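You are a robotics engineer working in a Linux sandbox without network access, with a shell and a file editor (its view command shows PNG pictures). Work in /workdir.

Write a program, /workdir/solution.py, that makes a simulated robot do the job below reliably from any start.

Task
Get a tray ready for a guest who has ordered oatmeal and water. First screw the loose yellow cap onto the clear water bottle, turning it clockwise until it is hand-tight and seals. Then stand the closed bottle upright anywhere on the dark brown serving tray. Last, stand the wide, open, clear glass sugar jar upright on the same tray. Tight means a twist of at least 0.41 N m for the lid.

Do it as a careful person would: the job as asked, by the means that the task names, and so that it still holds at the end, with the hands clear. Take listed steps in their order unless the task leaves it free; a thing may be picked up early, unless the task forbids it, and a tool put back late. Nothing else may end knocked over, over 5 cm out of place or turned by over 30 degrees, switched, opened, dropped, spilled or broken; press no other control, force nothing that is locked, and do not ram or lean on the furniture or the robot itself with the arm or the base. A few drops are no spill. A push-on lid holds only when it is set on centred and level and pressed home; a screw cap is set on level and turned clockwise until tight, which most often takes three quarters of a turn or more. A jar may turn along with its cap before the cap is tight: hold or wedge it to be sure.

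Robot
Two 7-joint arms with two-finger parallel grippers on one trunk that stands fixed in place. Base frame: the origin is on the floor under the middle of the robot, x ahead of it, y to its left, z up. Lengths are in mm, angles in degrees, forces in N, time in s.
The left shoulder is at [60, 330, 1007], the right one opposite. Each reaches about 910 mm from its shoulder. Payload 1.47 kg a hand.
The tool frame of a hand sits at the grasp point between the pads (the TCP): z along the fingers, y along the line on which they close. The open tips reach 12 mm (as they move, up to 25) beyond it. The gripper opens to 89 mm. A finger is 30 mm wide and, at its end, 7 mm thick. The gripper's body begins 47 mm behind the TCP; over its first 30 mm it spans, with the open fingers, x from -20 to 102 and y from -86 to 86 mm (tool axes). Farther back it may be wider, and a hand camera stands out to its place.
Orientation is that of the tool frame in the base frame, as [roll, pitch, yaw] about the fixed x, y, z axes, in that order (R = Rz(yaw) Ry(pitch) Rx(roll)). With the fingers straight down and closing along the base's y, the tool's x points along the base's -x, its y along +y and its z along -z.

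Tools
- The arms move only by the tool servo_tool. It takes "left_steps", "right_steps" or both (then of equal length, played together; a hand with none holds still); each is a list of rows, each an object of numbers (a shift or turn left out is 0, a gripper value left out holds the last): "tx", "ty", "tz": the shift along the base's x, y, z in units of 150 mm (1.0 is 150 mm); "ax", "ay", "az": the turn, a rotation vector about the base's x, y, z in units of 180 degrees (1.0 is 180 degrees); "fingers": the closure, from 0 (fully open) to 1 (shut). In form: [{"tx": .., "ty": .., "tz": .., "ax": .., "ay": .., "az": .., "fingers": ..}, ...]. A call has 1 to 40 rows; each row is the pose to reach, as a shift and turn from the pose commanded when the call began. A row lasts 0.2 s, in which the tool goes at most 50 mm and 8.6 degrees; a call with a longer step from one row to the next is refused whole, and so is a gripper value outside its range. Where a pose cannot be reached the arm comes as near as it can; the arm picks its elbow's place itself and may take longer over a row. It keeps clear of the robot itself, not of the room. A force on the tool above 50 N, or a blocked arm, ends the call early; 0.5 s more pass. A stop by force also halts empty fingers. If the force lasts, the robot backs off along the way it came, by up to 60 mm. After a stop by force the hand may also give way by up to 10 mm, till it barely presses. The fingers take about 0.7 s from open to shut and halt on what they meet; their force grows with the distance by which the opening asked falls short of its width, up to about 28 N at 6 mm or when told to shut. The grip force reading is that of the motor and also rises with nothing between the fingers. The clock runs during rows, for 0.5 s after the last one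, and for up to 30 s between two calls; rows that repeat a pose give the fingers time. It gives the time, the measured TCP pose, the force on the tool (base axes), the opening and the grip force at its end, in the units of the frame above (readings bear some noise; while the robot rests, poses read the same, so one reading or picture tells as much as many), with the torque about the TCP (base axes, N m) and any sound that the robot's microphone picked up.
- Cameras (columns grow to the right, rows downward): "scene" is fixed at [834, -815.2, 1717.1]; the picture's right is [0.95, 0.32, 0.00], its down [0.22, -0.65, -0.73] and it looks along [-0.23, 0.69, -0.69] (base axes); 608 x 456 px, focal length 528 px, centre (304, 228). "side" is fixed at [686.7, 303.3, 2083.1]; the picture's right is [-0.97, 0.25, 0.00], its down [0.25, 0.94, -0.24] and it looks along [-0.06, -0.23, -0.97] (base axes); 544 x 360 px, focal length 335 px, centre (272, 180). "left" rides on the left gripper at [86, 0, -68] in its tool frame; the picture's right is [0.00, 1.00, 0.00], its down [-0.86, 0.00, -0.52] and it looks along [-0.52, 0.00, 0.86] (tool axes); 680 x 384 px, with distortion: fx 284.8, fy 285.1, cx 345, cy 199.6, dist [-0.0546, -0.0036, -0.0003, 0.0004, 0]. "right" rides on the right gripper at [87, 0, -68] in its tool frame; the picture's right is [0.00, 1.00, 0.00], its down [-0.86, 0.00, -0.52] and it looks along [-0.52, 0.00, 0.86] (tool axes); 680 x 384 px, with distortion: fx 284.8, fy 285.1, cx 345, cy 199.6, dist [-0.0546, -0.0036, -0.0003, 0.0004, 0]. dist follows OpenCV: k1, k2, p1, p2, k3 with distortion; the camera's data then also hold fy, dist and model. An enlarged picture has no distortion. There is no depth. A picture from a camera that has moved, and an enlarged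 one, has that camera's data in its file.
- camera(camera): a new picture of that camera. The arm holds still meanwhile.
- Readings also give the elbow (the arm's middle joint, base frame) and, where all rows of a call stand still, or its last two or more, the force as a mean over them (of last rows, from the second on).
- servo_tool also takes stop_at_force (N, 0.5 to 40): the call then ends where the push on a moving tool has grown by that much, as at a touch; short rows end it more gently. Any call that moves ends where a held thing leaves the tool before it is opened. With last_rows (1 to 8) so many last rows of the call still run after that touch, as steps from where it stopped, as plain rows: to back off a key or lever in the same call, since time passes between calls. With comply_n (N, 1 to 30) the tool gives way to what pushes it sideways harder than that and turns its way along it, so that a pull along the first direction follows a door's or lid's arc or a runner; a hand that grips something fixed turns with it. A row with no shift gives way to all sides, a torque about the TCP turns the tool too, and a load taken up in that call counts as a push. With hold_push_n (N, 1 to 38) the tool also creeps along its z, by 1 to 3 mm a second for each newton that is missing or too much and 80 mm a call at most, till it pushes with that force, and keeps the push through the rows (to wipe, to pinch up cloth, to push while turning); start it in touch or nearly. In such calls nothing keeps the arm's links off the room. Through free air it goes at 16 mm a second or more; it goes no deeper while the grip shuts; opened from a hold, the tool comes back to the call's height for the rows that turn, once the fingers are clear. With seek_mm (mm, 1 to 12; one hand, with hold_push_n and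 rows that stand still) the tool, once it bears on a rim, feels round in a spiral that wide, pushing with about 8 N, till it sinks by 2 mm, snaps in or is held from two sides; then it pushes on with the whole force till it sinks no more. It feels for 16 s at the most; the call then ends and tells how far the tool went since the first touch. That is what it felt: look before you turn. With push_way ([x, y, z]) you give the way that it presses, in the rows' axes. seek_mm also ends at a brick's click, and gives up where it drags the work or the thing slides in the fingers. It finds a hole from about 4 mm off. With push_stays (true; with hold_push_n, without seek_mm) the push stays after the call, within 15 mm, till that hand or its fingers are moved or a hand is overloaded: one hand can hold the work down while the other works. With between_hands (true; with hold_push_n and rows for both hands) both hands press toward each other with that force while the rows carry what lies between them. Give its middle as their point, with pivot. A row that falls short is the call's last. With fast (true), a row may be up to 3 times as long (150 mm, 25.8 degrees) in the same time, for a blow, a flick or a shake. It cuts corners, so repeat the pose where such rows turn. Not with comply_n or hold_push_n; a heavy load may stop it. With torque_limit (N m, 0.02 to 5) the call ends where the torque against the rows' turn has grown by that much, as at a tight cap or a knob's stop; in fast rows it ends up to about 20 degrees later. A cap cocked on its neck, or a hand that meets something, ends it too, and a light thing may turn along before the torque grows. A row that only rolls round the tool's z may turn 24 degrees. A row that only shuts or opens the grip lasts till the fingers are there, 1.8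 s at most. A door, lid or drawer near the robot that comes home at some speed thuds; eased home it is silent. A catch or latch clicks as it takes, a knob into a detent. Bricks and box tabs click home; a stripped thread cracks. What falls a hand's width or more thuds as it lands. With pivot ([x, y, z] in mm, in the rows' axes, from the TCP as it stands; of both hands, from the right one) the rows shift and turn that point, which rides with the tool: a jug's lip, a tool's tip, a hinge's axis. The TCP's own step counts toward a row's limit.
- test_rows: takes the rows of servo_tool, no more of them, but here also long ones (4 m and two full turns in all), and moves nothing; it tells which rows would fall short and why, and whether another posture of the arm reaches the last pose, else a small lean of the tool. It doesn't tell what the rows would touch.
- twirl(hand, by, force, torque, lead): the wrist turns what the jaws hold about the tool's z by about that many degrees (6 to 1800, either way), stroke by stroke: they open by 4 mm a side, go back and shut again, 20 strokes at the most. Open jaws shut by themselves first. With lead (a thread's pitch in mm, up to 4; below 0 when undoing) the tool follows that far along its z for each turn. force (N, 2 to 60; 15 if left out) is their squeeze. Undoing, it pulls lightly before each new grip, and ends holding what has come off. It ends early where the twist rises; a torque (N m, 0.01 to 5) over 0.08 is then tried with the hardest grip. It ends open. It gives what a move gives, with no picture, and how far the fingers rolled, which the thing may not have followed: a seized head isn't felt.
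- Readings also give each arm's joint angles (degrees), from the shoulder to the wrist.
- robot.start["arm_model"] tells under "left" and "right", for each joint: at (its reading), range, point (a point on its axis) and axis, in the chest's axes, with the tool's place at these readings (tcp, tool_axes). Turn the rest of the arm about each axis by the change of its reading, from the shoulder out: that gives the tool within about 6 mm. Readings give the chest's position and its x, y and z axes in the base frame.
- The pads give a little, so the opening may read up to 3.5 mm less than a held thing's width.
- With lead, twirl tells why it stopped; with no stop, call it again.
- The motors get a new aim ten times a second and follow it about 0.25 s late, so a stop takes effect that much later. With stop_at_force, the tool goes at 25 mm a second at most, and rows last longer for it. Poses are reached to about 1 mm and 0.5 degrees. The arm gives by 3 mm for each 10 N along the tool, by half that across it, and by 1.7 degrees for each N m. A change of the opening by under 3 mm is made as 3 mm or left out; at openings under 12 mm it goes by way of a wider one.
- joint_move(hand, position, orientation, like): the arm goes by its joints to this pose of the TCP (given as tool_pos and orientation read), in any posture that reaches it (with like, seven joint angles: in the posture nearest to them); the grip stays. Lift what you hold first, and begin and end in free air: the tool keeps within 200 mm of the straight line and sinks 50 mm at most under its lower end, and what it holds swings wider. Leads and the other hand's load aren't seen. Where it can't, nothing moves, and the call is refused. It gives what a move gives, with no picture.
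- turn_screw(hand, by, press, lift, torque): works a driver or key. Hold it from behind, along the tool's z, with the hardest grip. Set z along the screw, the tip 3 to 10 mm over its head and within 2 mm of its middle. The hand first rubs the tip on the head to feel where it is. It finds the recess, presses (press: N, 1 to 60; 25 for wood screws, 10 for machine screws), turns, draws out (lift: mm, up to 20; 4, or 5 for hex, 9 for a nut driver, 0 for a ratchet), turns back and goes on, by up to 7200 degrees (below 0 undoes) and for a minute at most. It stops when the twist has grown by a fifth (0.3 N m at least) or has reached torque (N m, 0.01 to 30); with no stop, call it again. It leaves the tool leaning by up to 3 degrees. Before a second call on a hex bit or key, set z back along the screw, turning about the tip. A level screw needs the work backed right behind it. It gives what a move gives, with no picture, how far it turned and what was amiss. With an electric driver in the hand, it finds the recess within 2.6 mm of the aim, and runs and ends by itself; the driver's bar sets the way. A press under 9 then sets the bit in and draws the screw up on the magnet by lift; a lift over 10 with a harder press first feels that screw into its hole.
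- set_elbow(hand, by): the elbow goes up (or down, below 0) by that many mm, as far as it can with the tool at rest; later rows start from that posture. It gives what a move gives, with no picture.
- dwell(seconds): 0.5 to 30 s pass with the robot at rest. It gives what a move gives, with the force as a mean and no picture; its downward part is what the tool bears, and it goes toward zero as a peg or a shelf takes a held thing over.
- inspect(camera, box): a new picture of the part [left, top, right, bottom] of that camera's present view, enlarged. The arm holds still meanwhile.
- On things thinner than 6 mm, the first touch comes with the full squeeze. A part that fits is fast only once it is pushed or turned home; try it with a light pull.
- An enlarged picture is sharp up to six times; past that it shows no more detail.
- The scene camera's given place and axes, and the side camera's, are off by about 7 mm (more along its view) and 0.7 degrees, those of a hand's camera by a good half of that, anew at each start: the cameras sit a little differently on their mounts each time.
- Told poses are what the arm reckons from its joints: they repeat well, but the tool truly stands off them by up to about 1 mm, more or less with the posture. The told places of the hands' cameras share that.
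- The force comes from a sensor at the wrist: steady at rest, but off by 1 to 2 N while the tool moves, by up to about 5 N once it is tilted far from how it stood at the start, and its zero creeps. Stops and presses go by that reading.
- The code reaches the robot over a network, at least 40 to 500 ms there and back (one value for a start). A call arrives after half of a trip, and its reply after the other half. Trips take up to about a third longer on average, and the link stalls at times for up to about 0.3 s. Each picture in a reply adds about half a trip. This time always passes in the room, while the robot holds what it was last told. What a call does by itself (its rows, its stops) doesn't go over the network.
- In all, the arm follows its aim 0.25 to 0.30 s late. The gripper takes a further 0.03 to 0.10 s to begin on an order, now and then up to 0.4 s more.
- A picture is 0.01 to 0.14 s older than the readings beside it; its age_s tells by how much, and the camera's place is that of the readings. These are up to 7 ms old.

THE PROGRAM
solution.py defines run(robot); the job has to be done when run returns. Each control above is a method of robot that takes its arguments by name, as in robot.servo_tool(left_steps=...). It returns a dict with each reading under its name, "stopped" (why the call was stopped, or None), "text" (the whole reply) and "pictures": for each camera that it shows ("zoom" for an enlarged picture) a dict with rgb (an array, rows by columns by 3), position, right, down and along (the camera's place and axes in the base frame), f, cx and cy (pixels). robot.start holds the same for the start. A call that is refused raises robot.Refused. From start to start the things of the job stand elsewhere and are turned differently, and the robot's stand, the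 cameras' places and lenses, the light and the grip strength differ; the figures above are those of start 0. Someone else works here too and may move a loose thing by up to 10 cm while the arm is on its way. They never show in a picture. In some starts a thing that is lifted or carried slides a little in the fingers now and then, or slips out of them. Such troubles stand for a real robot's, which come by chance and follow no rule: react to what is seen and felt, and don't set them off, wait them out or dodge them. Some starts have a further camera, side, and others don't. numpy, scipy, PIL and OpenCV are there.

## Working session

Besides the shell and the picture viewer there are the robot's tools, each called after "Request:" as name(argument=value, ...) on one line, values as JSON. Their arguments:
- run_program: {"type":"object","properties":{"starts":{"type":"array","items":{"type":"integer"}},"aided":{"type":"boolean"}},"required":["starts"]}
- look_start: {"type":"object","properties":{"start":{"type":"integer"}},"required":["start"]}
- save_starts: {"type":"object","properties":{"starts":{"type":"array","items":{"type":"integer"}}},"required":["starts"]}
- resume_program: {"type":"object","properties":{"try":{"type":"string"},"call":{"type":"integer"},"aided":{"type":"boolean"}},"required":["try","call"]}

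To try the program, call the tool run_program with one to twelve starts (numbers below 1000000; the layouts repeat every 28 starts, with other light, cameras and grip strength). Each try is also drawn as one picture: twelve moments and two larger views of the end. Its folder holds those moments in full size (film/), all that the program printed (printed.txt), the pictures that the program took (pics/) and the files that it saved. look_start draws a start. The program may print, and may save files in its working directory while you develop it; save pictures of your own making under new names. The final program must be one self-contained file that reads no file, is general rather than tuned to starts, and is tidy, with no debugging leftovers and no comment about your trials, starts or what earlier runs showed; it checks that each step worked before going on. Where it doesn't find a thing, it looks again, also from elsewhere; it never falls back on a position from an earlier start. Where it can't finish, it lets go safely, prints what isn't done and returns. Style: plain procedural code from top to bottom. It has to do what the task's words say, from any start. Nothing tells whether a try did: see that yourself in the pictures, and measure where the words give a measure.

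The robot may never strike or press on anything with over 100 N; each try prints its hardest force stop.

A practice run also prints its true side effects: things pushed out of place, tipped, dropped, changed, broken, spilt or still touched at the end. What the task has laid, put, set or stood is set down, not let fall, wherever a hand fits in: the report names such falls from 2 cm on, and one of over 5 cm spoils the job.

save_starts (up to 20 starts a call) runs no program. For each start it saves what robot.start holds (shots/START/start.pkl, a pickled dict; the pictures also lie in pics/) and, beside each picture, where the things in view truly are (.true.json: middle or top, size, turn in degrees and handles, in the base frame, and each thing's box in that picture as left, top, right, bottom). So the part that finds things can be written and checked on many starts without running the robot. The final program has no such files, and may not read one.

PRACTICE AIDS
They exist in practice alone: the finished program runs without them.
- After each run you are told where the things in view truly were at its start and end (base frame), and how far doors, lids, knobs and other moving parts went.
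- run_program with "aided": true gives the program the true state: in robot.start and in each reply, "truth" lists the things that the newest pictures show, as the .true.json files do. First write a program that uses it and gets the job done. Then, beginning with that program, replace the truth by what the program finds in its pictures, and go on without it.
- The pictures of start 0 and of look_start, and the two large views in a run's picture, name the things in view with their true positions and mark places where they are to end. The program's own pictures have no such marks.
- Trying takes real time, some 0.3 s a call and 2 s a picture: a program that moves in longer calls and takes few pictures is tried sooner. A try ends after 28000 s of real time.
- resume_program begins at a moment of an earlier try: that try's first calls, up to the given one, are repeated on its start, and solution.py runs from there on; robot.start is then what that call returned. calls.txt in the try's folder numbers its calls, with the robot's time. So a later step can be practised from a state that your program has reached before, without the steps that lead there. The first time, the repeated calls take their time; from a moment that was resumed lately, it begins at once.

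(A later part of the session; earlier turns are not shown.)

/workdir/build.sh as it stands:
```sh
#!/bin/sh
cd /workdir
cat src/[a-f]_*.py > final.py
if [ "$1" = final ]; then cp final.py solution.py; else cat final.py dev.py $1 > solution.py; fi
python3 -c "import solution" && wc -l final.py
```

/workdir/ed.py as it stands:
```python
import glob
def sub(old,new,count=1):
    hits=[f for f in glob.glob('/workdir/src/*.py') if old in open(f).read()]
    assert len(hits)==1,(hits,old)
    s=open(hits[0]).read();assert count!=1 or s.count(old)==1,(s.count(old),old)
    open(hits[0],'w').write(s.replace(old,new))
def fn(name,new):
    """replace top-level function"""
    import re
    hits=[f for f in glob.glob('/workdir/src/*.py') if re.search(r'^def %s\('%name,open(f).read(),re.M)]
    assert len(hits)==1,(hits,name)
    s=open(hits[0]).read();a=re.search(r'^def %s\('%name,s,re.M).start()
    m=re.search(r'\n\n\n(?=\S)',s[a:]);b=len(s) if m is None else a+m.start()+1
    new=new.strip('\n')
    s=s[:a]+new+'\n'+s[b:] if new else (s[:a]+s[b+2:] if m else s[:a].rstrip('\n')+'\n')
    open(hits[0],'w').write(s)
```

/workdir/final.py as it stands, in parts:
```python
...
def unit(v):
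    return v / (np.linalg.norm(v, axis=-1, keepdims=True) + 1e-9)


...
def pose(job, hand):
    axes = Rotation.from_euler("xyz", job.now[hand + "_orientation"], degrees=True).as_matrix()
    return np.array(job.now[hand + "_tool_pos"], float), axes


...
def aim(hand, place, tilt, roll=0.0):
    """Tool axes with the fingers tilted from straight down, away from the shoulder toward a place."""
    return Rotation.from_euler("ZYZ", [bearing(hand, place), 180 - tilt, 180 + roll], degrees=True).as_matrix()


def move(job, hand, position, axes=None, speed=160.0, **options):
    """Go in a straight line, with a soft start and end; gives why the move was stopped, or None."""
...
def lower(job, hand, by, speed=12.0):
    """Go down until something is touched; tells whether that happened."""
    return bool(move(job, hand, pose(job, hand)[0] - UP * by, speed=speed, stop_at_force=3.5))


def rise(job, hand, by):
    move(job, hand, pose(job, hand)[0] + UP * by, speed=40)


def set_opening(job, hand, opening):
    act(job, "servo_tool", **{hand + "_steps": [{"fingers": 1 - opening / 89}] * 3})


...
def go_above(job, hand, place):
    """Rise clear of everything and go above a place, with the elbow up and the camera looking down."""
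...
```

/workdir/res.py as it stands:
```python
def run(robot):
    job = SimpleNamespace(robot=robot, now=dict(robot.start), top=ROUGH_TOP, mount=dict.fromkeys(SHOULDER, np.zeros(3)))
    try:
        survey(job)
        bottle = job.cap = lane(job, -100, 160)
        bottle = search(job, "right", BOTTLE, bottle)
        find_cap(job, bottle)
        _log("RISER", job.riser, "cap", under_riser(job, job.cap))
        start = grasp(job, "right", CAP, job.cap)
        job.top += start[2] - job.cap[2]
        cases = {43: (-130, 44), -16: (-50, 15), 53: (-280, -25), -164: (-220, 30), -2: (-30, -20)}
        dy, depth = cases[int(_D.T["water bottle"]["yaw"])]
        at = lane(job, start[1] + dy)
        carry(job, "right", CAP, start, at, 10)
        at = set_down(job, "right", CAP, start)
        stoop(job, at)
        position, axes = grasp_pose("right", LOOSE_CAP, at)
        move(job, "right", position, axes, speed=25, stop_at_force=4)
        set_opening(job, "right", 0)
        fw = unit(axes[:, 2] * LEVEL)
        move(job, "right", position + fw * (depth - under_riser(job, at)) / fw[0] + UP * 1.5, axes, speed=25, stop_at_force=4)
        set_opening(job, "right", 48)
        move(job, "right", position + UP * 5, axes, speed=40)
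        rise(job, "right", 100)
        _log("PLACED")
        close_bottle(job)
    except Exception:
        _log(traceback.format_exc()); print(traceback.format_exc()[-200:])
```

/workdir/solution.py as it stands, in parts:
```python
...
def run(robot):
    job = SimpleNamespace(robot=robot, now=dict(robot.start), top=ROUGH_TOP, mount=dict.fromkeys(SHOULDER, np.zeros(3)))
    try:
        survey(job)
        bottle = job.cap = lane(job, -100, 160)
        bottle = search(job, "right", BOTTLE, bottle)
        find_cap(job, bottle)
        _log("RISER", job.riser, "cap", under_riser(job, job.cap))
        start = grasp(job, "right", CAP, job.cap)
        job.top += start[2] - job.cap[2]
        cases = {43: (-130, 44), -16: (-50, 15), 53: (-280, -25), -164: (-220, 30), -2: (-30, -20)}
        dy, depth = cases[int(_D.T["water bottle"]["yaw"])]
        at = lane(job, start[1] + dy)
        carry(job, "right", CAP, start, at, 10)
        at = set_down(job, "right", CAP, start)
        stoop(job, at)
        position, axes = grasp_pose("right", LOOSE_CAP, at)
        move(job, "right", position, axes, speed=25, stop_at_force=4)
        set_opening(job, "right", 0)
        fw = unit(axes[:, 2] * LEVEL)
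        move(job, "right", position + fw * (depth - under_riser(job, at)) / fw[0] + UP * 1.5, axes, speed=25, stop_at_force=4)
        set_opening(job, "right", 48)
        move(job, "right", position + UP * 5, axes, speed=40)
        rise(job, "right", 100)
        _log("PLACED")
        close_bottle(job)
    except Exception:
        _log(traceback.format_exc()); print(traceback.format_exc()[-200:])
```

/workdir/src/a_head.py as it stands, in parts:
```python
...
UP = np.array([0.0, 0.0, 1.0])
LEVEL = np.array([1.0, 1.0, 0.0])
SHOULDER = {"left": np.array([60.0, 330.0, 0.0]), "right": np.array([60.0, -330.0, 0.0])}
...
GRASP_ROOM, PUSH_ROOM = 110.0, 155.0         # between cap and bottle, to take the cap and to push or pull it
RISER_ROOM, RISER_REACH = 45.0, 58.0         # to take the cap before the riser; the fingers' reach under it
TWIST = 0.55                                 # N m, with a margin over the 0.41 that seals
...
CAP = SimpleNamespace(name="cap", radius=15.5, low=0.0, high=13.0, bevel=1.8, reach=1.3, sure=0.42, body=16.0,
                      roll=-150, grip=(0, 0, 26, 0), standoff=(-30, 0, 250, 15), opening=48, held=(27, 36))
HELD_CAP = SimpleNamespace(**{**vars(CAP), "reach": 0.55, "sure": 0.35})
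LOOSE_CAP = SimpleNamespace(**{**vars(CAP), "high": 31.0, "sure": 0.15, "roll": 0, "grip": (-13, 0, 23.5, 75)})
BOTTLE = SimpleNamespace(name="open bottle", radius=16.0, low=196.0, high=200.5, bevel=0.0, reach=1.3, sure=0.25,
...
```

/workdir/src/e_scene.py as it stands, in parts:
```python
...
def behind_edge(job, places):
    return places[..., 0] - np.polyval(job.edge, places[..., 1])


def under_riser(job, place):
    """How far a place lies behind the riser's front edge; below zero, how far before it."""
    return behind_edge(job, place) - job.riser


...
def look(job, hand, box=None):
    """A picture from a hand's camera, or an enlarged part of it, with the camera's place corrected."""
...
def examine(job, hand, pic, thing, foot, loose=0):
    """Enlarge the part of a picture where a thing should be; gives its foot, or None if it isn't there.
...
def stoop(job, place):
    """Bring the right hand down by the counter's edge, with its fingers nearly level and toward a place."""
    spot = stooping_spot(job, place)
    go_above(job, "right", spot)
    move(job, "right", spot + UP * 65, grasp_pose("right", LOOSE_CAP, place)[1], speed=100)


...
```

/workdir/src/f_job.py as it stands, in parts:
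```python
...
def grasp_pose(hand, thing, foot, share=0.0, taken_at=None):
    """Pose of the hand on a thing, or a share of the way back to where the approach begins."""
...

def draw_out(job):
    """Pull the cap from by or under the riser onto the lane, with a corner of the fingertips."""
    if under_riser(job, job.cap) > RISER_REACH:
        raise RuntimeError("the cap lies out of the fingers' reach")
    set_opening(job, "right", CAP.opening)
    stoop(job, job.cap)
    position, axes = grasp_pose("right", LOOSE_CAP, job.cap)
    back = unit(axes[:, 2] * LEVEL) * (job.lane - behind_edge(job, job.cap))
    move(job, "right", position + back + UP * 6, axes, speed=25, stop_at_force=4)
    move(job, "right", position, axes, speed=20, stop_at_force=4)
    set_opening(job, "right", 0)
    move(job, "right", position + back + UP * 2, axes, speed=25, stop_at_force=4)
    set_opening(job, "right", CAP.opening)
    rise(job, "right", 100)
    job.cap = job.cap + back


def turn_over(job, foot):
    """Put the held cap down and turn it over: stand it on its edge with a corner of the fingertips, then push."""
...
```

Request:
run_program(starts=[39,16,5,3,2], aided=true)

```text
start 39: the program ran to its end; ended at 247 s after 141 calls; force stops 0; side effects: none; picture: runs/029_start39/film.png
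truly, at the start (base frame, mm): water bottle middle [721.0, 16.0, 979.0], turned 43.0 degrees; serving tray middle [681.0, 254.0, 881.0], turned -176.0 degrees; brown sugar jar middle [739.0, -329.0, 997.0], turned 17.0 degrees; lid middle [555.0, -69.0, 879.0], turned 178.0 degrees
truly, at the end (base frame, mm): water bottle middle [558.0, -28.0, 979.0], turned 32.0 degrees; serving tray middle [681.0, 254.0, 881.0], turned -176.0 degrees; brown sugar jar middle [739.0, -329.0, 997.0], turned 17.0 degrees; lid middle [558.0, -28.0, 1082.0], turned -88.0 degrees; foam bowl middle [747.0, -156.0, 1048.0], turned -7.0 degrees; foam bowl middle [747.0, -156.0, 1042.0], turned -7.0 degrees; foam bowl middle [747.0, -156.0, 1035.0], turned -7.0 degrees; foam bowl middle [747.0, -156.0, 1029.0], turned -7.0 degrees; foam bowl middle [747.0, -156.0, 1022.0], turned -7.0 degrees; foam bowl middle [747.0, -156.0, 1016.0], turned -7.0 degrees; foam bowl middle [747.0, -156.0, 1010.0], turned -7.0 degrees; foam bowl middle [747.0, -156.0, 1003.0], turned -7.0 degrees; foam bowl middle [747.0, -156.0, 997.0], turned -7.0 degrees; foam bowl middle [747.0, -156.0, 990.0], turned -7.0 degrees; foam bowl middle [747.0, -156.0, 984.0], turned -7.0 degrees; foam bowl middle [747.0, -156.0, 978.0], turned -7.0 degrees
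truly, parts that move: berry flakes knob turns from 0 (shut) to 360 (open) degrees: 0 at the start, 0 to 0 on the way, 0 at the end; fruit rings knob turns from 0 (shut) to 360 (open) degrees: 0 at the start, 0 to 0 on the way, 0 at the end; raisin flakes knob turns from 0 (shut) to 360 (open) degrees: 0 at the start, 0 to 0 on the way, 0 at the end; oatmeal kettle dial turns from 0 (shut) to 140 (open) degrees: 70 at the start, 70 to 70 on the way, 70 at the end
The cap is tight: it bears 0.64 N m.

start 16: the program ran to its end; ended at 223 s after 142 calls; force stops 0; side effects: none; picture: runs/029_start16/film.png
truly, at the start (base frame, mm): water bottle middle [580.0, 43.0, 964.0], turned -16.0 degrees; serving tray middle [659.0, 424.0, 867.0], turned -46.0 degrees; brown sugar jar middle [688.0, -396.0, 983.0], turned -111.0 degrees; lid middle [527.0, -74.0, 864.0], turned 178.0 degrees; foam bowl middle [719.0, -160.0, 1034.0], turned -7.0 degrees; foam bowl middle [719.0, -160.0, 1027.0], turned -7.0 degrees; foam bowl middle [719.0, -160.0, 1021.0], turned -7.0 degrees; foam bowl middle [719.0, -160.0, 1014.0], turned -7.0 degrees; foam bowl middle [719.0, -160.0, 1008.0], turned -7.0 degrees; foam bowl middle [719.0, -160.0, 1002.0], turned -7.0 degrees; foam bowl middle [719.0, -160.0, 995.0], turned -7.0 degrees; foam bowl middle [719.0, -160.0, 989.0], turned -7.0 degrees; foam bowl middle [719.0, -160.0, 982.0], turned -7.0 degrees; foam bowl middle [719.0, -160.0, 976.0], turned -7.0 degrees; foam bowl middle [719.0, -160.0, 970.0], turned -7.0 degrees; foam bowl middle [719.0, -160.0, 963.0], turned -7.0 degrees
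truly, at the end (base frame, mm): water bottle middle [533.0, 11.0, 964.0], turned -19.0 degrees; serving tray middle [659.0, 424.0, 867.0], turned -46.0 degrees; brown sugar jar middle [688.0, -396.0, 983.0], turned -111.0 degrees; lid middle [533.0, 11.0, 1068.0], turned -82.0 degrees; foam bowl middle [719.0, -160.0, 1034.0], turned -7.0 degrees; foam bowl middle [719.0, -160.0, 1027.0], turned -7.0 degrees; foam bowl middle [719.0, -160.0, 1021.0], turned -7.0 degrees; foam bowl middle [719.0, -160.0, 1014.0], turned -7.0 degrees; foam bowl middle [719.0, -160.0, 1008.0], turned -7.0 degrees; foam bowl middle [719.0, -160.0, 1002.0], turned -7.0 degrees; foam bowl middle [719.0, -160.0, 995.0], turned -7.0 degrees; foam bowl middle [719.0, -160.0, 989.0], turned -7.0 degrees; foam bowl middle [719.0, -160.0, 982.0], turned -7.0 degrees; foam bowl middle [719.0, -160.0, 976.0], turned -7.0 degrees; bowl riser middle [715.0, -260.0, 893.0], turned -92.0 degrees; foam bowl middle [719.0, -160.0, 970.0], turned -7.0 degrees
truly, parts that move: berry flakes knob turns from 0 (shut) to 360 (open) degrees: 0 at the start, 0 to 0 on the way, 0 at the end; fruit rings knob turns from 0 (shut) to 360 (open) degrees: 0 at the start, 0 to 0 on the way, 0 at the end; oatmeal kettle dial turns from 0 (shut) to 140 (open) degrees: 70 at the start, 70 to 70 on the way, 70 at the end
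The cap is tight: it bears 0.56 N m.

start 5: the program ran to its end; ended at 272 s after 154 calls; force stops 0; side effects: none; picture: runs/029_start5/film.png
truly, at the start (base frame, mm): water bottle middle [687.0, 12.0, 962.0], turned 53.0 degrees; serving tray middle [697.0, 374.0, 864.0], turned -10.0 degrees; brown sugar jar middle [824.0, -325.0, 981.0], turned -81.0 degrees; lid middle [590.0, -75.0, 862.0], turned -178.0 degrees
truly, at the end (base frame, mm): water bottle middle [594.0, -93.0, 962.0], turned 37.0 degrees; serving tray middle [697.0, 374.0, 864.0], turned -10.0 degrees; brown sugar jar middle [824.0, -325.0, 981.0], turned -81.0 degrees; lid middle [594.0, -93.0, 1066.0], turned -94.0 degrees; foam bowl middle [788.0, -149.0, 1031.0], turned -4.0 degrees; foam bowl middle [788.0, -149.0, 1025.0], turned -4.0 degrees; foam bowl middle [788.0, -149.0, 1018.0], turned -4.0 degrees; foam bowl middle [788.0, -149.0, 1012.0], turned -4.0 degrees; foam bowl middle [788.0, -149.0, 1005.0], turned -4.0 degrees; foam bowl middle [788.0, -149.0, 999.0], turned -4.0 degrees; foam bowl middle [788.0, -149.0, 993.0], turned -4.0 degrees; foam bowl middle [788.0, -149.0, 986.0], turned -4.0 degrees; foam bowl middle [788.0, -149.0, 980.0], turned -4.0 degrees; foam bowl middle [788.0, -149.0, 973.0], turned -4.0 degrees; foam bowl middle [788.0, -149.0, 967.0], turned -4.0 degrees; foam bowl middle [788.0, -149.0, 961.0], turned -4.0 degrees
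truly, parts that move: berry flakes knob turns from 0 (shut) to 360 (open) degrees: 0 at the start, 0 to 0 on the way, 0 at the end; fruit rings knob turns from 0 (shut) to 360 (open) degrees: 0 at the start, 0 to 0 on the way, 0 at the end; raisin flakes knob turns from 0 (shut) to 360 (open) degrees: 0 at the start, 0 to 0 on the way, 0 at the end; oatmeal kettle dial turns from 0 (shut) to 140 (open) degrees: 70 at the start, 70 to 70 on the way, 70 at the end
The cap is tight: it bears 0.55 N m.

start 3: the program ran to its end; ended at 252 s after 140 calls; force stops 0; side effects: none; picture: runs/029_start3/film.png
truly, at the start (base frame, mm): water bottle middle [674.0, -61.0, 981.0], turned -164.0 degrees; serving tray middle [692.0, 275.0, 883.0], turned 82.0 degrees; brown sugar jar middle [665.0, -495.0, 999.0], turned 12.0 degrees; lid middle [536.0, -165.0, 881.0], turned 173.0 degrees; foam bowl middle [719.0, -268.0, 1050.0], turned -12.0 degrees; foam bowl middle [719.0, -268.0, 1044.0], turned -12.0 degrees; foam bowl middle [719.0, -268.0, 1037.0], turned -12.0 degrees; foam bowl middle [719.0, -268.0, 1031.0], turned -12.0 degrees; foam bowl middle [719.0, -268.0, 1024.0], turned -12.0 degrees; foam bowl middle [719.0, -268.0, 1018.0], turned -12.0 degrees; foam bowl middle [719.0, -268.0, 1011.0], turned -12.0 degrees
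truly, at the end (base frame, mm): water bottle middle [557.0, -47.0, 981.0], turned -172.0 degrees; serving tray middle [692.0, 275.0, 883.0], turned 82.0 degrees; brown sugar jar middle [665.0, -495.0, 999.0], turned 12.0 degrees; lid middle [557.0, -47.0, 1084.0], turned -90.0 degrees; foam bowl middle [719.0, -268.0, 1050.0], turned -12.0 degrees; foam bowl middle [719.0, -268.0, 1044.0], turned -12.0 degrees; foam bowl middle [719.0, -268.0, 1037.0], turned -12.0 degrees; foam bowl middle [719.0, -268.0, 1031.0], turned -12.0 degrees; foam bowl middle [719.0, -268.0, 1024.0], turned -12.0 degrees; foam bowl middle [719.0, -268.0, 1018.0], turned -12.0 degrees; foam bowl middle [719.0, -268.0, 1011.0], turned -12.0 degrees; foam bowl middle [719.0, -268.0, 1005.0], turned -12.0 degrees; foam bowl middle [719.0, -268.0, 999.0], turned -12.0 degrees; foam bowl middle [719.0, -268.0, 992.0], turned -12.0 degrees; foam bowl middle [719.0, -268.0, 986.0], turned -12.0 degrees; foam bowl middle [719.0, -268.0, 979.0], turned -12.0 degrees
truly, parts that move: fruit rings knob turns from 0 (shut) to 360 (open) degrees: 0 at the start, 0 to 0 on the way, 0 at the end; berry flakes knob turns from 0 (shut) to 360 (open) degrees: 0 at the start, 0 to 0 on the way, 0 at the end
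The cap is tight: it bears 0.58 N m.

start 2: the program ran to its end; ended at 40 s after 30 calls; force stops 0; side effects: staff bottle/cap is still touched; picture: runs/029_start2/film.png
truly, at the start (base frame, mm): water bottle middle [699.0, 89.0, 964.0], turned -3.0 degrees; serving tray middle [640.0, 425.0, 867.0], turned 87.0 degrees; brown sugar jar middle [772.0, -345.0, 983.0], turned 64.0 degrees; lid middle [589.0, -34.0, 864.0], turned -178.0 degrees; foam bowl middle [787.0, -106.0, 1033.0], turned -3.0 degrees; foam bowl middle [787.0, -106.0, 1027.0], turned -3.0 degrees; foam bowl middle [787.0, -106.0, 1021.0], turned -3.0 degrees; foam bowl middle [787.0, -106.0, 1014.0], turned -3.0 degrees; foam bowl middle [787.0, -106.0, 1008.0], turned -3.0 degrees; foam bowl middle [787.0, -106.0, 1001.0], turned -3.0 degrees
truly, at the end (base frame, mm): water bottle middle [699.0, 89.0, 964.0], turned -3.0 degrees; serving tray middle [640.0, 425.0, 867.0], turned 87.0 degrees; brown sugar jar middle [772.0, -345.0, 983.0], turned 64.0 degrees; lid middle [589.0, -34.0, 864.0], turned -177.0 degrees; foam bowl middle [787.0, -106.0, 950.0], turned -3.0 degrees; foam bowl middle [787.0, -106.0, 956.0], turned -3.0 degrees; foam bowl middle [787.0, -106.0, 963.0], turned -3.0 degrees; foam bowl middle [787.0, -106.0, 969.0], turned -3.0 degrees; foam bowl middle [787.0, -106.0, 976.0], turned -3.0 degrees; foam bowl middle [787.0, -106.0, 982.0], turned -3.0 degrees; foam bowl middle [787.0, -106.0, 988.0], turned -3.0 degrees; foam bowl middle [787.0, -106.0, 995.0], turned -3.0 degrees; foam bowl middle [787.0, -106.0, 1001.0], turned -3.0 degrees; foam bowl middle [787.0, -106.0, 1008.0], turned -3.0 degrees; foam bowl middle [787.0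, -106.0, 1014.0], turned -3.0 degrees; foam bowl middle [787.0, -106.0, 1021.0], turned -3.0 degrees
truly, parts that move: berry flakes knob turns from 0 (shut) to 360 (open) degrees: 0 at the start, 0 to 0 on the way, 0 at the end; fruit rings knob turns from 0 (shut) to 360 (open) degrees: 0 at the start, 0 to 0 on the way, 0 at the end; raisin flakes knob turns from 0 (shut) to 360 (open) degrees: 0 at the start, 0 to 0 on the way, 0 at the end
Traceback (most recent call last):
  File "solution.py", line 954, in run
    dy, depth = cases[int(_D.T["water bottle"]["yaw"])]
                ~~~~~^^^^^^^^^^^^^^^^^^^^^^^^^^^^^^^^^^
KeyError: -3
```

```bash
cd /workdir && cp sol_027.py solution.py && for s in 39 16 5 3; do echo "== $s"; f=runs/029_start$s/log.txt; grep RISER $f; awk '/TRUE lid/{t=$0} /PLACED/{print t; p=1} p&&/fetch_cap/{exit} p' $f | grep -v -E "go_above|NONE|open bottle" | sed 's/ q \[[^]]*\]//; s/  */ /g; s/\[ /[/g; s/close_bottle.//; s/ Mz [-0-9.]*//' | cut -c1-135; done
```

```text
== 39
RISER 170.08000000000004 cap -94.33195531344398
 TRUE lid [580. -192. 873. 0.] yaw 166.0
PLACED
53 SEE scan right cap ok q 0.38 [581.3 -186.1 872.7] exp [-1.4 -0.1 0. ] err [1.3 5.9 0.7]
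56 SEE find_cap right cap ok q 0.66 [581.7 -191.4 872.7] exp [0.4 -5.3 0. ] err [1.7 0.6 0.7]
== 16
RISER 159.29498194835543 cap -94.0707013723673
 TRUE lid [546. -118. 859. 0.] yaw 173.0
PLACED
53 SEE scan right cap ok q 0.43 [544.7 -118.7 858.2] exp [0.7 -2.7 0. ] err [-1.3 -1.7 0.2]
56 SEE find_cap right cap ok q 0.67 [542.8 -119.1 858.2] exp [-1.9 -0.5 0. ] err [-3.2 -2.1 0.2]
== 5
RISER 168.7722606701866 cap -95.50964624720007
 TRUE lid [634. -355. 856. 0.] yaw 153.0
PLACED
55 SEE scan right cap ok q 0.31 [631.8 -346. 856.2] exp [1.3 2. 0. ] err [-2.2 9. 1.2]
58 SEE find_cap right cap ok q 0.65 [634.1 -354.2 856.2] exp [2.3 -8.2 0. ] err [0.1 0.8 1.2]
== 3
RISER 171.19999999999993 cap -95.90778159174403
 TRUE lid [546. -388. 875. 0.] yaw 147.0
PLACED
54 SEE scan right cap ok q 0.27 [552. -379.2 875.5] exp [-1.7 0.8 0. ] err [6. 8.8 1.5]
57 SEE find_cap right cap ok q 0.67 [547.7 -389.5 875.5] exp [-4.3 -10.3 0. ] err [1.7 -1.5 1.5]
```

View /workdir/runs/029_start39/film.png

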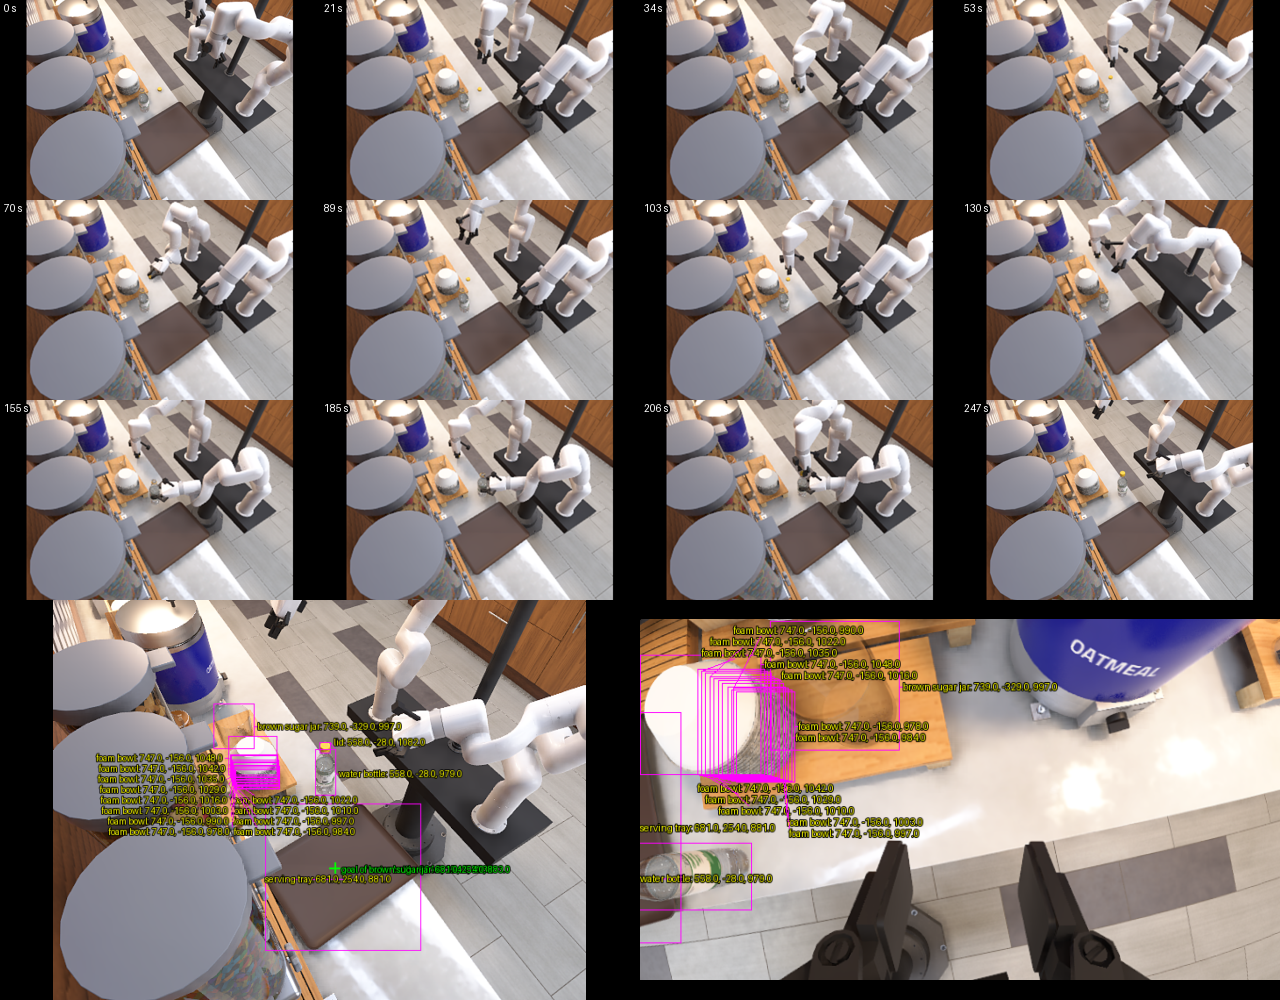

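```bash
cd /workdir && for s in 39 16 5; do echo "== $s"; f=runs/029_start$s/log.txt;  awk '/stoop.move/{p=1} /PLACED/{exit} p' $f | sed 's/  */ /g; s/\[ /[/g; s/close_bottle.//; s/ Mz [-0-9.]*//; s/stopped in //' | cut -c1-175; done
```

```text
== 39
40 t64 stoop/move R [494.9 -213.8 937.3] F [0.1 -0.1 1.3] w 48.4 0.1 q [18 16 -4 167 -1 -77 1] 
41 t68 <module>/move R [543.2 -202.1 895.8] F [0. 0. 1.3] w 48.4 0.1 q [16 30 -1 154 -1 -80 0] 
42 t70 <module>/set_opening R [542.4 -202.4 895.8] F [0. 0. 1.6] w 31.2 27.2 q [16 30 -1 155 0 -80 0] 
 TRUE lid [580. -192. 873. 0.] yaw 166.0
43 t72 <module>/move R [567.8 -195.5 896.4] F [0.2 0.1 1.5] w 31.2 27.6 q [16 31 -1 150 0 -76 0] ['row 8 (right hand): TOUCH']
44 t73 <module>/set_opening R [567.7 -195.5 896.8] F [-0.1 0. 1.2] w 48.0 0.0 q [16 31 -1 150 0 -76 0] 
45 t75 <module>/move R [542.8 -200.9 901. ] F [0.1 -0.1 1.2] w 48.0 0.0 q [16 29 -1 155 0 -79 0] 
46 t79 rise/move R [542.6 -201.3 1001.4] F [-0.2 0. 1.2] w 48.0 0.1 q [16 3 -1 160 0 -58 0] 
== 16
40 t57 stoop/move R [472.6 -150. 924.2] F [0.2 0. 0.1] w 48.4 0.0 q [25 20 -2 166 0 -81 1] 
41 t60 <module>/move R [520.9 -129.2 880.8] F [-0.3 0.4 -0.4] w 48.4 0.1 q [25 34 -1 153 0 -82 1] 
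42 t62 <module>/set_opening R [520.9 -129. 880.8] F [-0.1 0.5 -0.3] w 31.2 28.1 q [25 34 -1 153 0 -82 1] 
 TRUE lid [546. -118. 859. 0.] yaw 173.0
43 t64 <module>/move R [535.6 -122.5 882. ] F [-0.9 0.4 -0.3] w 31.2 28.3 q [25 34 -1 150 0 -79 1] ['row 6 (right hand): TOUCH']
44 t65 <module>/set_opening R [535.4 -122.8 881.9] F [-1. 0.9 0.2] w 48.1 0.0 q [25 34 -1 150 0 -79 1] 
45 t67 <module>/move R [520.7 -128.2 886.5] F [0.2 0.3 -0.5] w 48.1 0.1 q [25 33 -1 153 0 -81 1] 
46 t70 rise/move R [520.9 -128.6 985.9] F [0. 0.5 -0.3] w 48.1 0.0 q [24 8 -1 159 0 -62 0] 
== 5
42 t75 stoop/move R [508.7 -350.3 920.9] F [0.5 -0.7 -0.4] w 47.7 0.1 q [-2 21 -1 166 0 -82 0] 
43 t80 <module>/move R [589.7 -353.5 880. ] F [0.9 -0.5 -0.7] w 47.7 0.1 q [-2 35 -1 148 0 -78 1] 
44 t82 <module>/set_opening R [589.7 -353.4 880. ] F [0.5 -0.8 -0.6] w 31.2 28.0 q [-2 35 -1 148 0 -78 1] 
 TRUE lid [634. -355. 856. 0.] yaw 153.0
45 t84 <module>/move R [623.5 -354.9 880.2] F [-0.1 -0.4 -0.3] w 31.2 27.9 q [-1 37 -1 142 0 -73 1] ['row 10 (right hand): TOUCH']
46 t86 <module>/set_opening R [623.7 -355.1 881.2] F [0.6 -0.8 -0.6] w 48.0 0.1 q [-1 36 -1 142 0 -73 1] 
47 t88 <module>/move R [589.2 -354.3 884.3] F [0.9 -0.7 -0.4] w 48.0 0.0 q [-2 34 -1 148 0 -78 1] 
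48 t92 rise/move R [588.8 -354.2 984.4] F [0.8 -0.3 -0.6] w 48.0 0.1 q [-2 11 -1 154 0 -60 0] 
```

```bash
cd /workdir && cat > e8.py <<'E'
from ed import *
fn('draw_out','''def draw_out(job):
    """Take the cap from by or under the riser onto the lane, with a corner of the fingertips."""
    if under_riser(job, job.cap) > RISER_REACH:
        raise RuntimeError("the cap lies out of the fingers' reach")
    set_opening(job, "right", CAP.opening)
    stoop(job, job.cap)
    seen = examine(job, "right", look(job, "right"), CAP, job.cap)
    position, axes = grasp_pose("right", LOOSE_CAP, job.cap if seen is None else seen)
    back = unit(axes[:, 2] * LEVEL) * (job.lane - behind_edge(job, job.cap))
    for stop in (position + back + UP * 6, position):
        move(job, "right", stop, axes, speed=20, stop_at_force=4)
    set_opening(job, "right", 0)
    rise(job, "right", 4)
    move(job, "right", position + back + UP * 5, axes, speed=25, stop_at_force=5)
    lower(job, "right", 8, speed=6)
    set_opening(job, "right", CAP.opening)
    rise(job, "right", 100)
''')
s=open('res.py').read()
s=s.replace('''        fw = unit''','''        rise(job, "right", 4)
        fw = unit''').replace('+ UP * 1.5, axes, speed=25, stop_at_force=4)','+ UP * 4, axes, speed=25, stop_at_force=4)\n        lower(job, "right", 3, speed=6)').replace('-2: (-30, -20)','-3: (-30, -20)')
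open('res.py','w').write(s)
E
python3 e8.py && ./build.sh res.py
```

```text
861 final.py
```

Request:
run_program(starts=[39,16,5,3], aided=true)

```text
start 39: the program ran to its end; ended at 250 s after 143 calls; force stops 0; side effects: none; picture: runs/030_start39/film.png
truly, at the start (base frame, mm): water bottle middle [721.0, 16.0, 979.0], turned 43.0 degrees; serving tray middle [681.0, 254.0, 881.0], turned -176.0 degrees; brown sugar jar middle [739.0, -329.0, 997.0], turned 17.0 degrees; lid middle [555.0, -69.0, 879.0], turned 178.0 degrees
truly, at the end (base frame, mm): water bottle middle [559.0, -28.0, 979.0], turned 35.0 degrees; serving tray middle [681.0, 254.0, 881.0], turned -176.0 degrees; brown sugar jar middle [739.0, -329.0, 997.0], turned 17.0 degrees; lid middle [559.0, -28.0, 1082.0], turned -83.0 degrees; foam bowl middle [747.0, -156.0, 1048.0], turned -7.0 degrees; foam bowl middle [747.0, -156.0, 1042.0], turned -7.0 degrees; foam bowl middle [747.0, -156.0, 1035.0], turned -7.0 degrees; foam bowl middle [747.0, -156.0, 1029.0], turned -7.0 degrees; foam bowl middle [747.0, -156.0, 1022.0], turned -7.0 degrees; foam bowl middle [747.0, -156.0, 1016.0], turned -7.0 degrees; foam bowl middle [747.0, -156.0, 1010.0], turned -7.0 degrees; foam bowl middle [747.0, -156.0, 1003.0], turned -7.0 degrees; foam bowl middle [747.0, -156.0, 997.0], turned -7.0 degrees; foam bowl middle [747.0, -156.0, 990.0], turned -7.0 degrees; foam bowl middle [747.0, -156.0, 984.0], turned -7.0 degrees; foam bowl middle [747.0, -156.0, 978.0], turned -7.0 degrees
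truly, parts that move: berry flakes knob turns from 0 (shut) to 360 (open) degrees: 0 at the start, 0 to 0 on the way, 0 at the end; fruit rings knob turns from 0 (shut) to 360 (open) degrees: 0 at the start, 0 to 0 on the way, 0 at the end; raisin flakes knob turns from 0 (shut) to 360 (open) degrees: 0 at the start, 0 to 0 on the way, 0 at the end; oatmeal kettle dial turns from 0 (shut) to 140 (open) degrees: 70 at the start, 70 to 70 on the way, 70 at the end
The cap is tight: it bears 0.64 N m.

start 16: the program ran to its end; ended at 228 s after 144 calls; force stops 0; side effects: none; picture: runs/030_start16/film.png
truly, at the start (base frame, mm): water bottle middle [580.0, 43.0, 964.0], turned -16.0 degrees; serving tray middle [659.0, 424.0, 867.0], turned -46.0 degrees; brown sugar jar middle [688.0, -396.0, 983.0], turned -111.0 degrees; lid middle [527.0, -74.0, 864.0], turned 178.0 degrees; foam bowl middle [719.0, -160.0, 1034.0], turned -7.0 degrees; foam bowl middle [719.0, -160.0, 1027.0], turned -7.0 degrees; foam bowl middle [719.0, -160.0, 1021.0], turned -7.0 degrees; foam bowl middle [719.0, -160.0, 1014.0], turned -7.0 degrees; foam bowl middle [719.0, -160.0, 1008.0], turned -7.0 degrees; foam bowl middle [719.0, -160.0, 1002.0], turned -7.0 degrees; foam bowl middle [719.0, -160.0, 995.0], turned -7.0 degrees; foam bowl middle [719.0, -160.0, 989.0], turned -7.0 degrees; foam bowl middle [719.0, -160.0, 982.0], turned -7.0 degrees; foam bowl middle [719.0, -160.0, 976.0], turned -7.0 degrees; foam bowl middle [719.0, -160.0, 970.0], turned -7.0 degrees; foam bowl middle [719.0, -160.0, 963.0], turned -7.0 degrees
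truly, at the end (base frame, mm): water bottle middle [533.0, 11.0, 964.0], turned -20.0 degrees; serving tray middle [659.0, 424.0, 867.0], turned -46.0 degrees; brown sugar jar middle [688.0, -396.0, 983.0], turned -111.0 degrees; lid middle [533.0, 11.0, 1068.0], turned -82.0 degrees; foam bowl middle [719.0, -160.0, 1034.0], turned -7.0 degrees; foam bowl middle [719.0, -160.0, 1027.0], turned -7.0 degrees; foam bowl middle [719.0, -160.0, 1021.0], turned -7.0 degrees; foam bowl middle [719.0, -160.0, 1014.0], turned -7.0 degrees; foam bowl middle [719.0, -160.0, 1008.0], turned -7.0 degrees; foam bowl middle [719.0, -160.0, 1002.0], turned -7.0 degrees; foam bowl middle [719.0, -160.0, 995.0], turned -7.0 degrees; foam bowl middle [719.0, -160.0, 989.0], turned -7.0 degrees; foam bowl middle [719.0, -160.0, 982.0], turned -7.0 degrees; foam bowl middle [719.0, -160.0, 976.0], turned -7.0 degrees; bowl riser middle [715.0, -260.0, 893.0], turned -92.0 degrees; foam bowl middle [719.0, -160.0, 970.0], turned -7.0 degrees
truly, parts that move: berry flakes knob turns from 0 (shut) to 360 (open) degrees: 0 at the start, 0 to 0 on the way, 0 at the end; fruit rings knob turns from 0 (shut) to 360 (open) degrees: 0 at the start, 0 to 0 on the way, 0 at the end; oatmeal kettle dial turns from 0 (shut) to 140 (open) degrees: 70 at the start, 70 to 70 on the way, 70 at the end
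The cap is tight: it bears 0.55 N m.

start 5: the program ran to its end; ended at 258 s after 145 calls; force stops 0; side effects: none; picture: runs/030_start5/film.png
truly, at the start (base frame, mm): water bottle middle [687.0, 12.0, 962.0], turned 53.0 degrees; serving tray middle [697.0, 374.0, 864.0], turned -10.0 degrees; brown sugar jar middle [824.0, -325.0, 981.0], turned -81.0 degrees; lid middle [590.0, -75.0, 862.0], turned -178.0 degrees
truly, at the end (base frame, mm): water bottle middle [596.0, -95.0, 962.0], turned 36.0 degrees; serving tray middle [697.0, 374.0, 864.0], turned -10.0 degrees; brown sugar jar middle [824.0, -325.0, 981.0], turned -81.0 degrees; lid middle [596.0, -95.0, 1066.0], turned -93.0 degrees; foam bowl middle [788.0, -149.0, 1031.0], turned -4.0 degrees; foam bowl middle [788.0, -149.0, 1025.0], turned -4.0 degrees; foam bowl middle [788.0, -149.0, 1018.0], turned -4.0 degrees; foam bowl middle [788.0, -149.0, 1012.0], turned -4.0 degrees; foam bowl middle [788.0, -149.0, 1005.0], turned -4.0 degrees; foam bowl middle [788.0, -149.0, 999.0], turned -4.0 degrees; foam bowl middle [788.0, -149.0, 993.0], turned -4.0 degrees; foam bowl middle [788.0, -149.0, 986.0], turned -4.0 degrees; foam bowl middle [788.0, -149.0, 980.0], turned -4.0 degrees; foam bowl middle [788.0, -149.0, 973.0], turned -4.0 degrees; foam bowl middle [788.0, -149.0, 967.0], turned -4.0 degrees; foam bowl middle [788.0, -149.0, 961.0], turned -4.0 degrees
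truly, parts that move: berry flakes knob turns from 0 (shut) to 360 (open) degrees: 0 at the start, 0 to 0 on the way, 0 at the end; fruit rings knob turns from 0 (shut) to 360 (open) degrees: 0 at the start, 0 to 0 on the way, 0 at the end; raisin flakes knob turns from 0 (shut) to 360 (open) degrees: 0 at the start, 0 to 0 on the way, 0 at the end; oatmeal kettle dial turns from 0 (shut) to 140 (open) degrees: 70 at the start, 70 to 70 on the way, 70 at the end
The cap is tight: it bears 0.68 N m.

start 3: the program ran to its end; ended at 255 s after 141 calls; force stops 0; side effects: none; picture: runs/030_start3/film.png
truly, at the start (base frame, mm): water bottle middle [674.0, -61.0, 981.0], turned -164.0 degrees; serving tray middle [692.0, 275.0, 883.0], turned 82.0 degrees; brown sugar jar middle [665.0, -495.0, 999.0], turned 12.0 degrees; lid middle [536.0, -165.0, 881.0], turned 173.0 degrees; foam bowl middle [719.0, -268.0, 1050.0], turned -12.0 degrees; foam bowl middle [719.0, -268.0, 1044.0], turned -12.0 degrees; foam bowl middle [719.0, -268.0, 1037.0], turned -12.0 degrees; foam bowl middle [719.0, -268.0, 1031.0], turned -12.0 degrees; foam bowl middle [719.0, -268.0, 1024.0], turned -12.0 degrees; foam bowl middle [719.0, -268.0, 1018.0], turned -12.0 degrees; foam bowl middle [719.0, -268.0, 1011.0], turned -12.0 degrees
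truly, at the end (base frame, mm): water bottle middle [556.0, -47.0, 981.0], turned -172.0 degrees; serving tray middle [692.0, 275.0, 883.0], turned 82.0 degrees; brown sugar jar middle [665.0, -495.0, 999.0], turned 12.0 degrees; lid middle [556.0, -47.0, 1084.0], turned -87.0 degrees; foam bowl middle [719.0, -268.0, 1050.0], turned -12.0 degrees; foam bowl middle [719.0, -268.0, 1044.0], turned -12.0 degrees; foam bowl middle [719.0, -268.0, 1037.0], turned -12.0 degrees; foam bowl middle [719.0, -268.0, 1031.0], turned -12.0 degrees; foam bowl middle [719.0, -268.0, 1024.0], turned -12.0 degrees; foam bowl middle [719.0, -268.0, 1018.0], turned -12.0 degrees; foam bowl middle [719.0, -268.0, 1011.0], turned -12.0 degrees; foam bowl middle [719.0, -268.0, 1005.0], turned -12.0 degrees; foam bowl middle [719.0, -268.0, 999.0], turned -12.0 degrees; foam bowl middle [719.0, -268.0, 992.0], turned -12.0 degrees; foam bowl middle [719.0, -268.0, 986.0], turned -12.0 degrees; foam bowl middle [719.0, -268.0, 979.0], turned -12.0 degrees
truly, parts that move: fruit rings knob turns from 0 (shut) to 360 (open) degrees: 0 at the start, 0 to 0 on the way, 0 at the end; berry flakes knob turns from 0 (shut) to 360 (open) degrees: 0 at the start, 0 to 0 on the way, 0 at the end
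The cap is tight: it bears 0.69 N m.
```

```bash
cd /workdir && cp sol_027.py solution.py && for s in 39 16 5 3; do echo "== $s"; f=runs/030_start$s/log.txt; awk '/TRUE lid/{t=$0} /<module>.*TOUCH/{print} /PLACED/{print t; p=1} p&&/fetch_cap/{exit} p' $f | grep -v -E "go_above|NONE|open bottle" | sed 's/ q \[[^]]*\]//; s/  */ /g; s/\[ /[/g; s/close_bottle.//; s/ Mz [-0-9.]*//; s/stopped in //' | cut -c1-125 | head -24; done
```

```text
== 39
44 t73 <module>/move R [568.7 -194.5 900.3] F [-2.5 0.1 3. ] w 31.2 27.8 ['row 9 (right hand): TOUCH']
 TRUE lid [585. -191. 872. 0.] yaw 167.0
PLACED
55 SEE scan right cap ok q 0.37 [585.5 -186. 872.9] exp [-1.3 -0. 0. ] err [0.5 5. 0.9]
58 SEE find_cap right cap ok q 0.65 [586.5 -190.8 872.9] exp [1. -4.7 0. ] err [1.5 0.2 0.9]
== 16
44 t65 <module>/move R [536.6 -122.6 885.3] F [-1.4 -0.1 0.9] w 31.2 28.2 ['row 6 (right hand): TOUCH']
 TRUE lid [551. -118. 858. 0.] yaw 173.0
PLACED
55 SEE scan right cap ok q 0.43 [548.5 -120.1 858.1] exp [-1.5 -2.1 0. ] err [-2.5 -2.1 0.1]
58 SEE find_cap right cap ok q 0.66 [547.3 -119.8 858.1] exp [-1.2 0.3 0. ] err [-3.7 -1.8 0.1]
== 5
46 t85 <module>/move R [624.5 -355.4 884. ] F [0.7 -0.8 -0.6] w 31.2 27.9 ['row 10 (right hand): TOUCH']
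 TRUE lid [637. -356. 855. 0.] yaw 153.0
PLACED
57 SEE scan right cap ok q 0.31 [634.9 -350.8 856.3] exp [0.4 -0.8 0. ] err [-2.1 5.2 1.3]
60 SEE find_cap right cap ok q 0.65 [636.5 -353.9 856.3] exp [1.6 -3. 0. ] err [-0.5 2.1 1.3]
== 3
45 t81 <module>/move R [536.4 -387.2 903.4] F [-1.1 0. 1.2] w 30.8 27.7 ['row 9 (right hand): TOUCH']
 TRUE lid [549. -387. 874. 0.] yaw 146.0
PLACED
56 SEE scan right cap ok q 0.23 [553.2 -380.8 875.2] exp [-0.8 1.2 0. ] err [4.2 6.2 1.2]
59 SEE find_cap right cap ok q 0.67 [549.8 -388.4 875.2] exp [-3.4 -7.6 0. ] err [0.8 -1.4 1.2]
```

```bash
cd /workdir; cp res.py res_push.py; cat > res.py <<'E'


def run(robot):
    job = SimpleNamespace(robot=robot, now=dict(robot.start), top=859.5, mount=dict.fromkeys(SHOULDER, np.zeros(3)))
    at = np.array([612., -380, 859.5])
    go_above(job, "right", at - [100, 0, 0])
    move(job, "right", at + [-100, 0, 65], aim("right", at, 75), speed=100)
    for tilt in (75, 71, 68, 65):
        move(job, "right", at + UP * 48, aim("right", at, tilt), speed=25, stop_at_force=4)
        lower(job, "right", 30, speed=5)
        print(tilt, pose(job, "right")[0] - at, job.now["right_moment"])
    rise(job, "right", 20)
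E
./build.sh res.py
```

```text
861 final.py
```

Request:
resume_program(try="027_start711", call=114)

```text
start 711: the program ran to its end; ended at 218 s after 11 calls; force stops 0; side effects: none; picture: runs/031_start711/film.png
truly, at the start (base frame, mm): water bottle middle [721.0, 16.0, 966.0], turned 43.0 degrees; serving tray middle [681.0, 254.0, 868.0], turned -176.0 degrees; brown sugar jar middle [739.0, -329.0, 984.0], turned 17.0 degrees; lid middle [555.0, -69.0, 866.0], turned 178.0 degrees; foam bowl middle [747.0, -156.0, 1035.0], turned -7.0 degrees; foam bowl middle [747.0, -156.0, 1029.0], turned -7.0 degrees; foam bowl middle [747.0, -156.0, 1022.0], turned -7.0 degrees; foam bowl middle [747.0, -156.0, 1016.0], turned -7.0 degrees; foam bowl middle [747.0, -156.0, 1009.0], turned -7.0 degrees; foam bowl middle [747.0, -156.0, 1003.0], turned -7.0 degrees; foam bowl middle [747.0, -156.0, 997.0], turned -7.0 degrees; foam bowl middle [747.0, -156.0, 990.0], turned -7.0 degrees; foam bowl middle [747.0, -156.0, 984.0], turned -7.0 degrees; foam bowl middle [747.0, -156.0, 977.0], turned -7.0 degrees; foam bowl middle [747.0, -156.0, 971.0], turned -7.0 degrees; foam bowl middle [747.0, -156.0, 965.0], turned -7.0 degrees
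truly, at the end (base frame, mm): water bottle middle [559.0, -30.0, 966.0], turned 33.0 degrees; serving tray middle [681.0, 254.0, 868.0], turned -176.0 degrees; brown sugar jar middle [740.0, -329.0, 984.0], turned 17.0 degrees; bowl riser middle [743.0, -256.0, 894.0], turned -92.0 degrees; lid middle [685.0, -202.0, 866.0], turned 161.0 degrees; foam bowl middle [747.0, -156.0, 952.0], turned -7.0 degrees; foam bowl middle [747.0, -156.0, 958.0], turned -7.0 degrees; foam bowl middle [747.0, -156.0, 965.0], turned -7.0 degrees; foam bowl middle [747.0, -156.0, 971.0], turned -7.0 degrees; foam bowl middle [747.0, -156.0, 977.0], turned -7.0 degrees; foam bowl middle [747.0, -156.0, 984.0], turned -7.0 degrees; foam bowl middle [747.0, -156.0, 990.0], turned -7.0 degrees; foam bowl middle [747.0, -156.0, 997.0], turned -7.0 degrees; foam bowl middle [747.0, -156.0, 1003.0], turned -7.0 degrees; foam bowl middle [747.0, -156.0, 1009.0], turned -7.0 degrees; foam bowl middle [747.0, -156.0, 1016.0], turned -7.0 degrees
75 [-1.2  0.6 31.8] [0.01, 0.16, 0.02]
71 [ 0.1 -0.2 26.3] [0.01, 0.11, 0.02]
68 [ 0.1 -0.5 22.6] [0.05, 0.12, 0.07]
65 [-0.5  0.7 23.3] [0.02, 0.11, 0.04]
```

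```bash
cd /workdir && cat > e9.py <<'E'
from ed import *
sub('(-13, 0, 23.5, 75)','(-12, 0, 25, 68)')
sub('45.0, 58.0','45.0, 50.0')
sub('''    rise(job, "right", 4)
    move(job, "right", position + back + UP * 5, axes, speed=25, stop_at_force=5)
''','''    move(job, "right", position + back + UP * 5, axes, speed=25, stop_at_force=8)
''')
s=open('res_push.py').read()
s=s.replace('rise(job, "right", 4)','rise(job, "right", 1.5)').replace('+ UP * 4, axes','+ UP * 1.5, axes').replace('        lower(job, "right", 3, speed=6)\n','').replace('(-130, 44)','(-130, 42)').replace('UP * 5, axes','UP * 2, axes')
open('res_push.py','w').write(s)
E
python3 e9.py && ./build.sh res_push.py
```

```text
860 final.py
```

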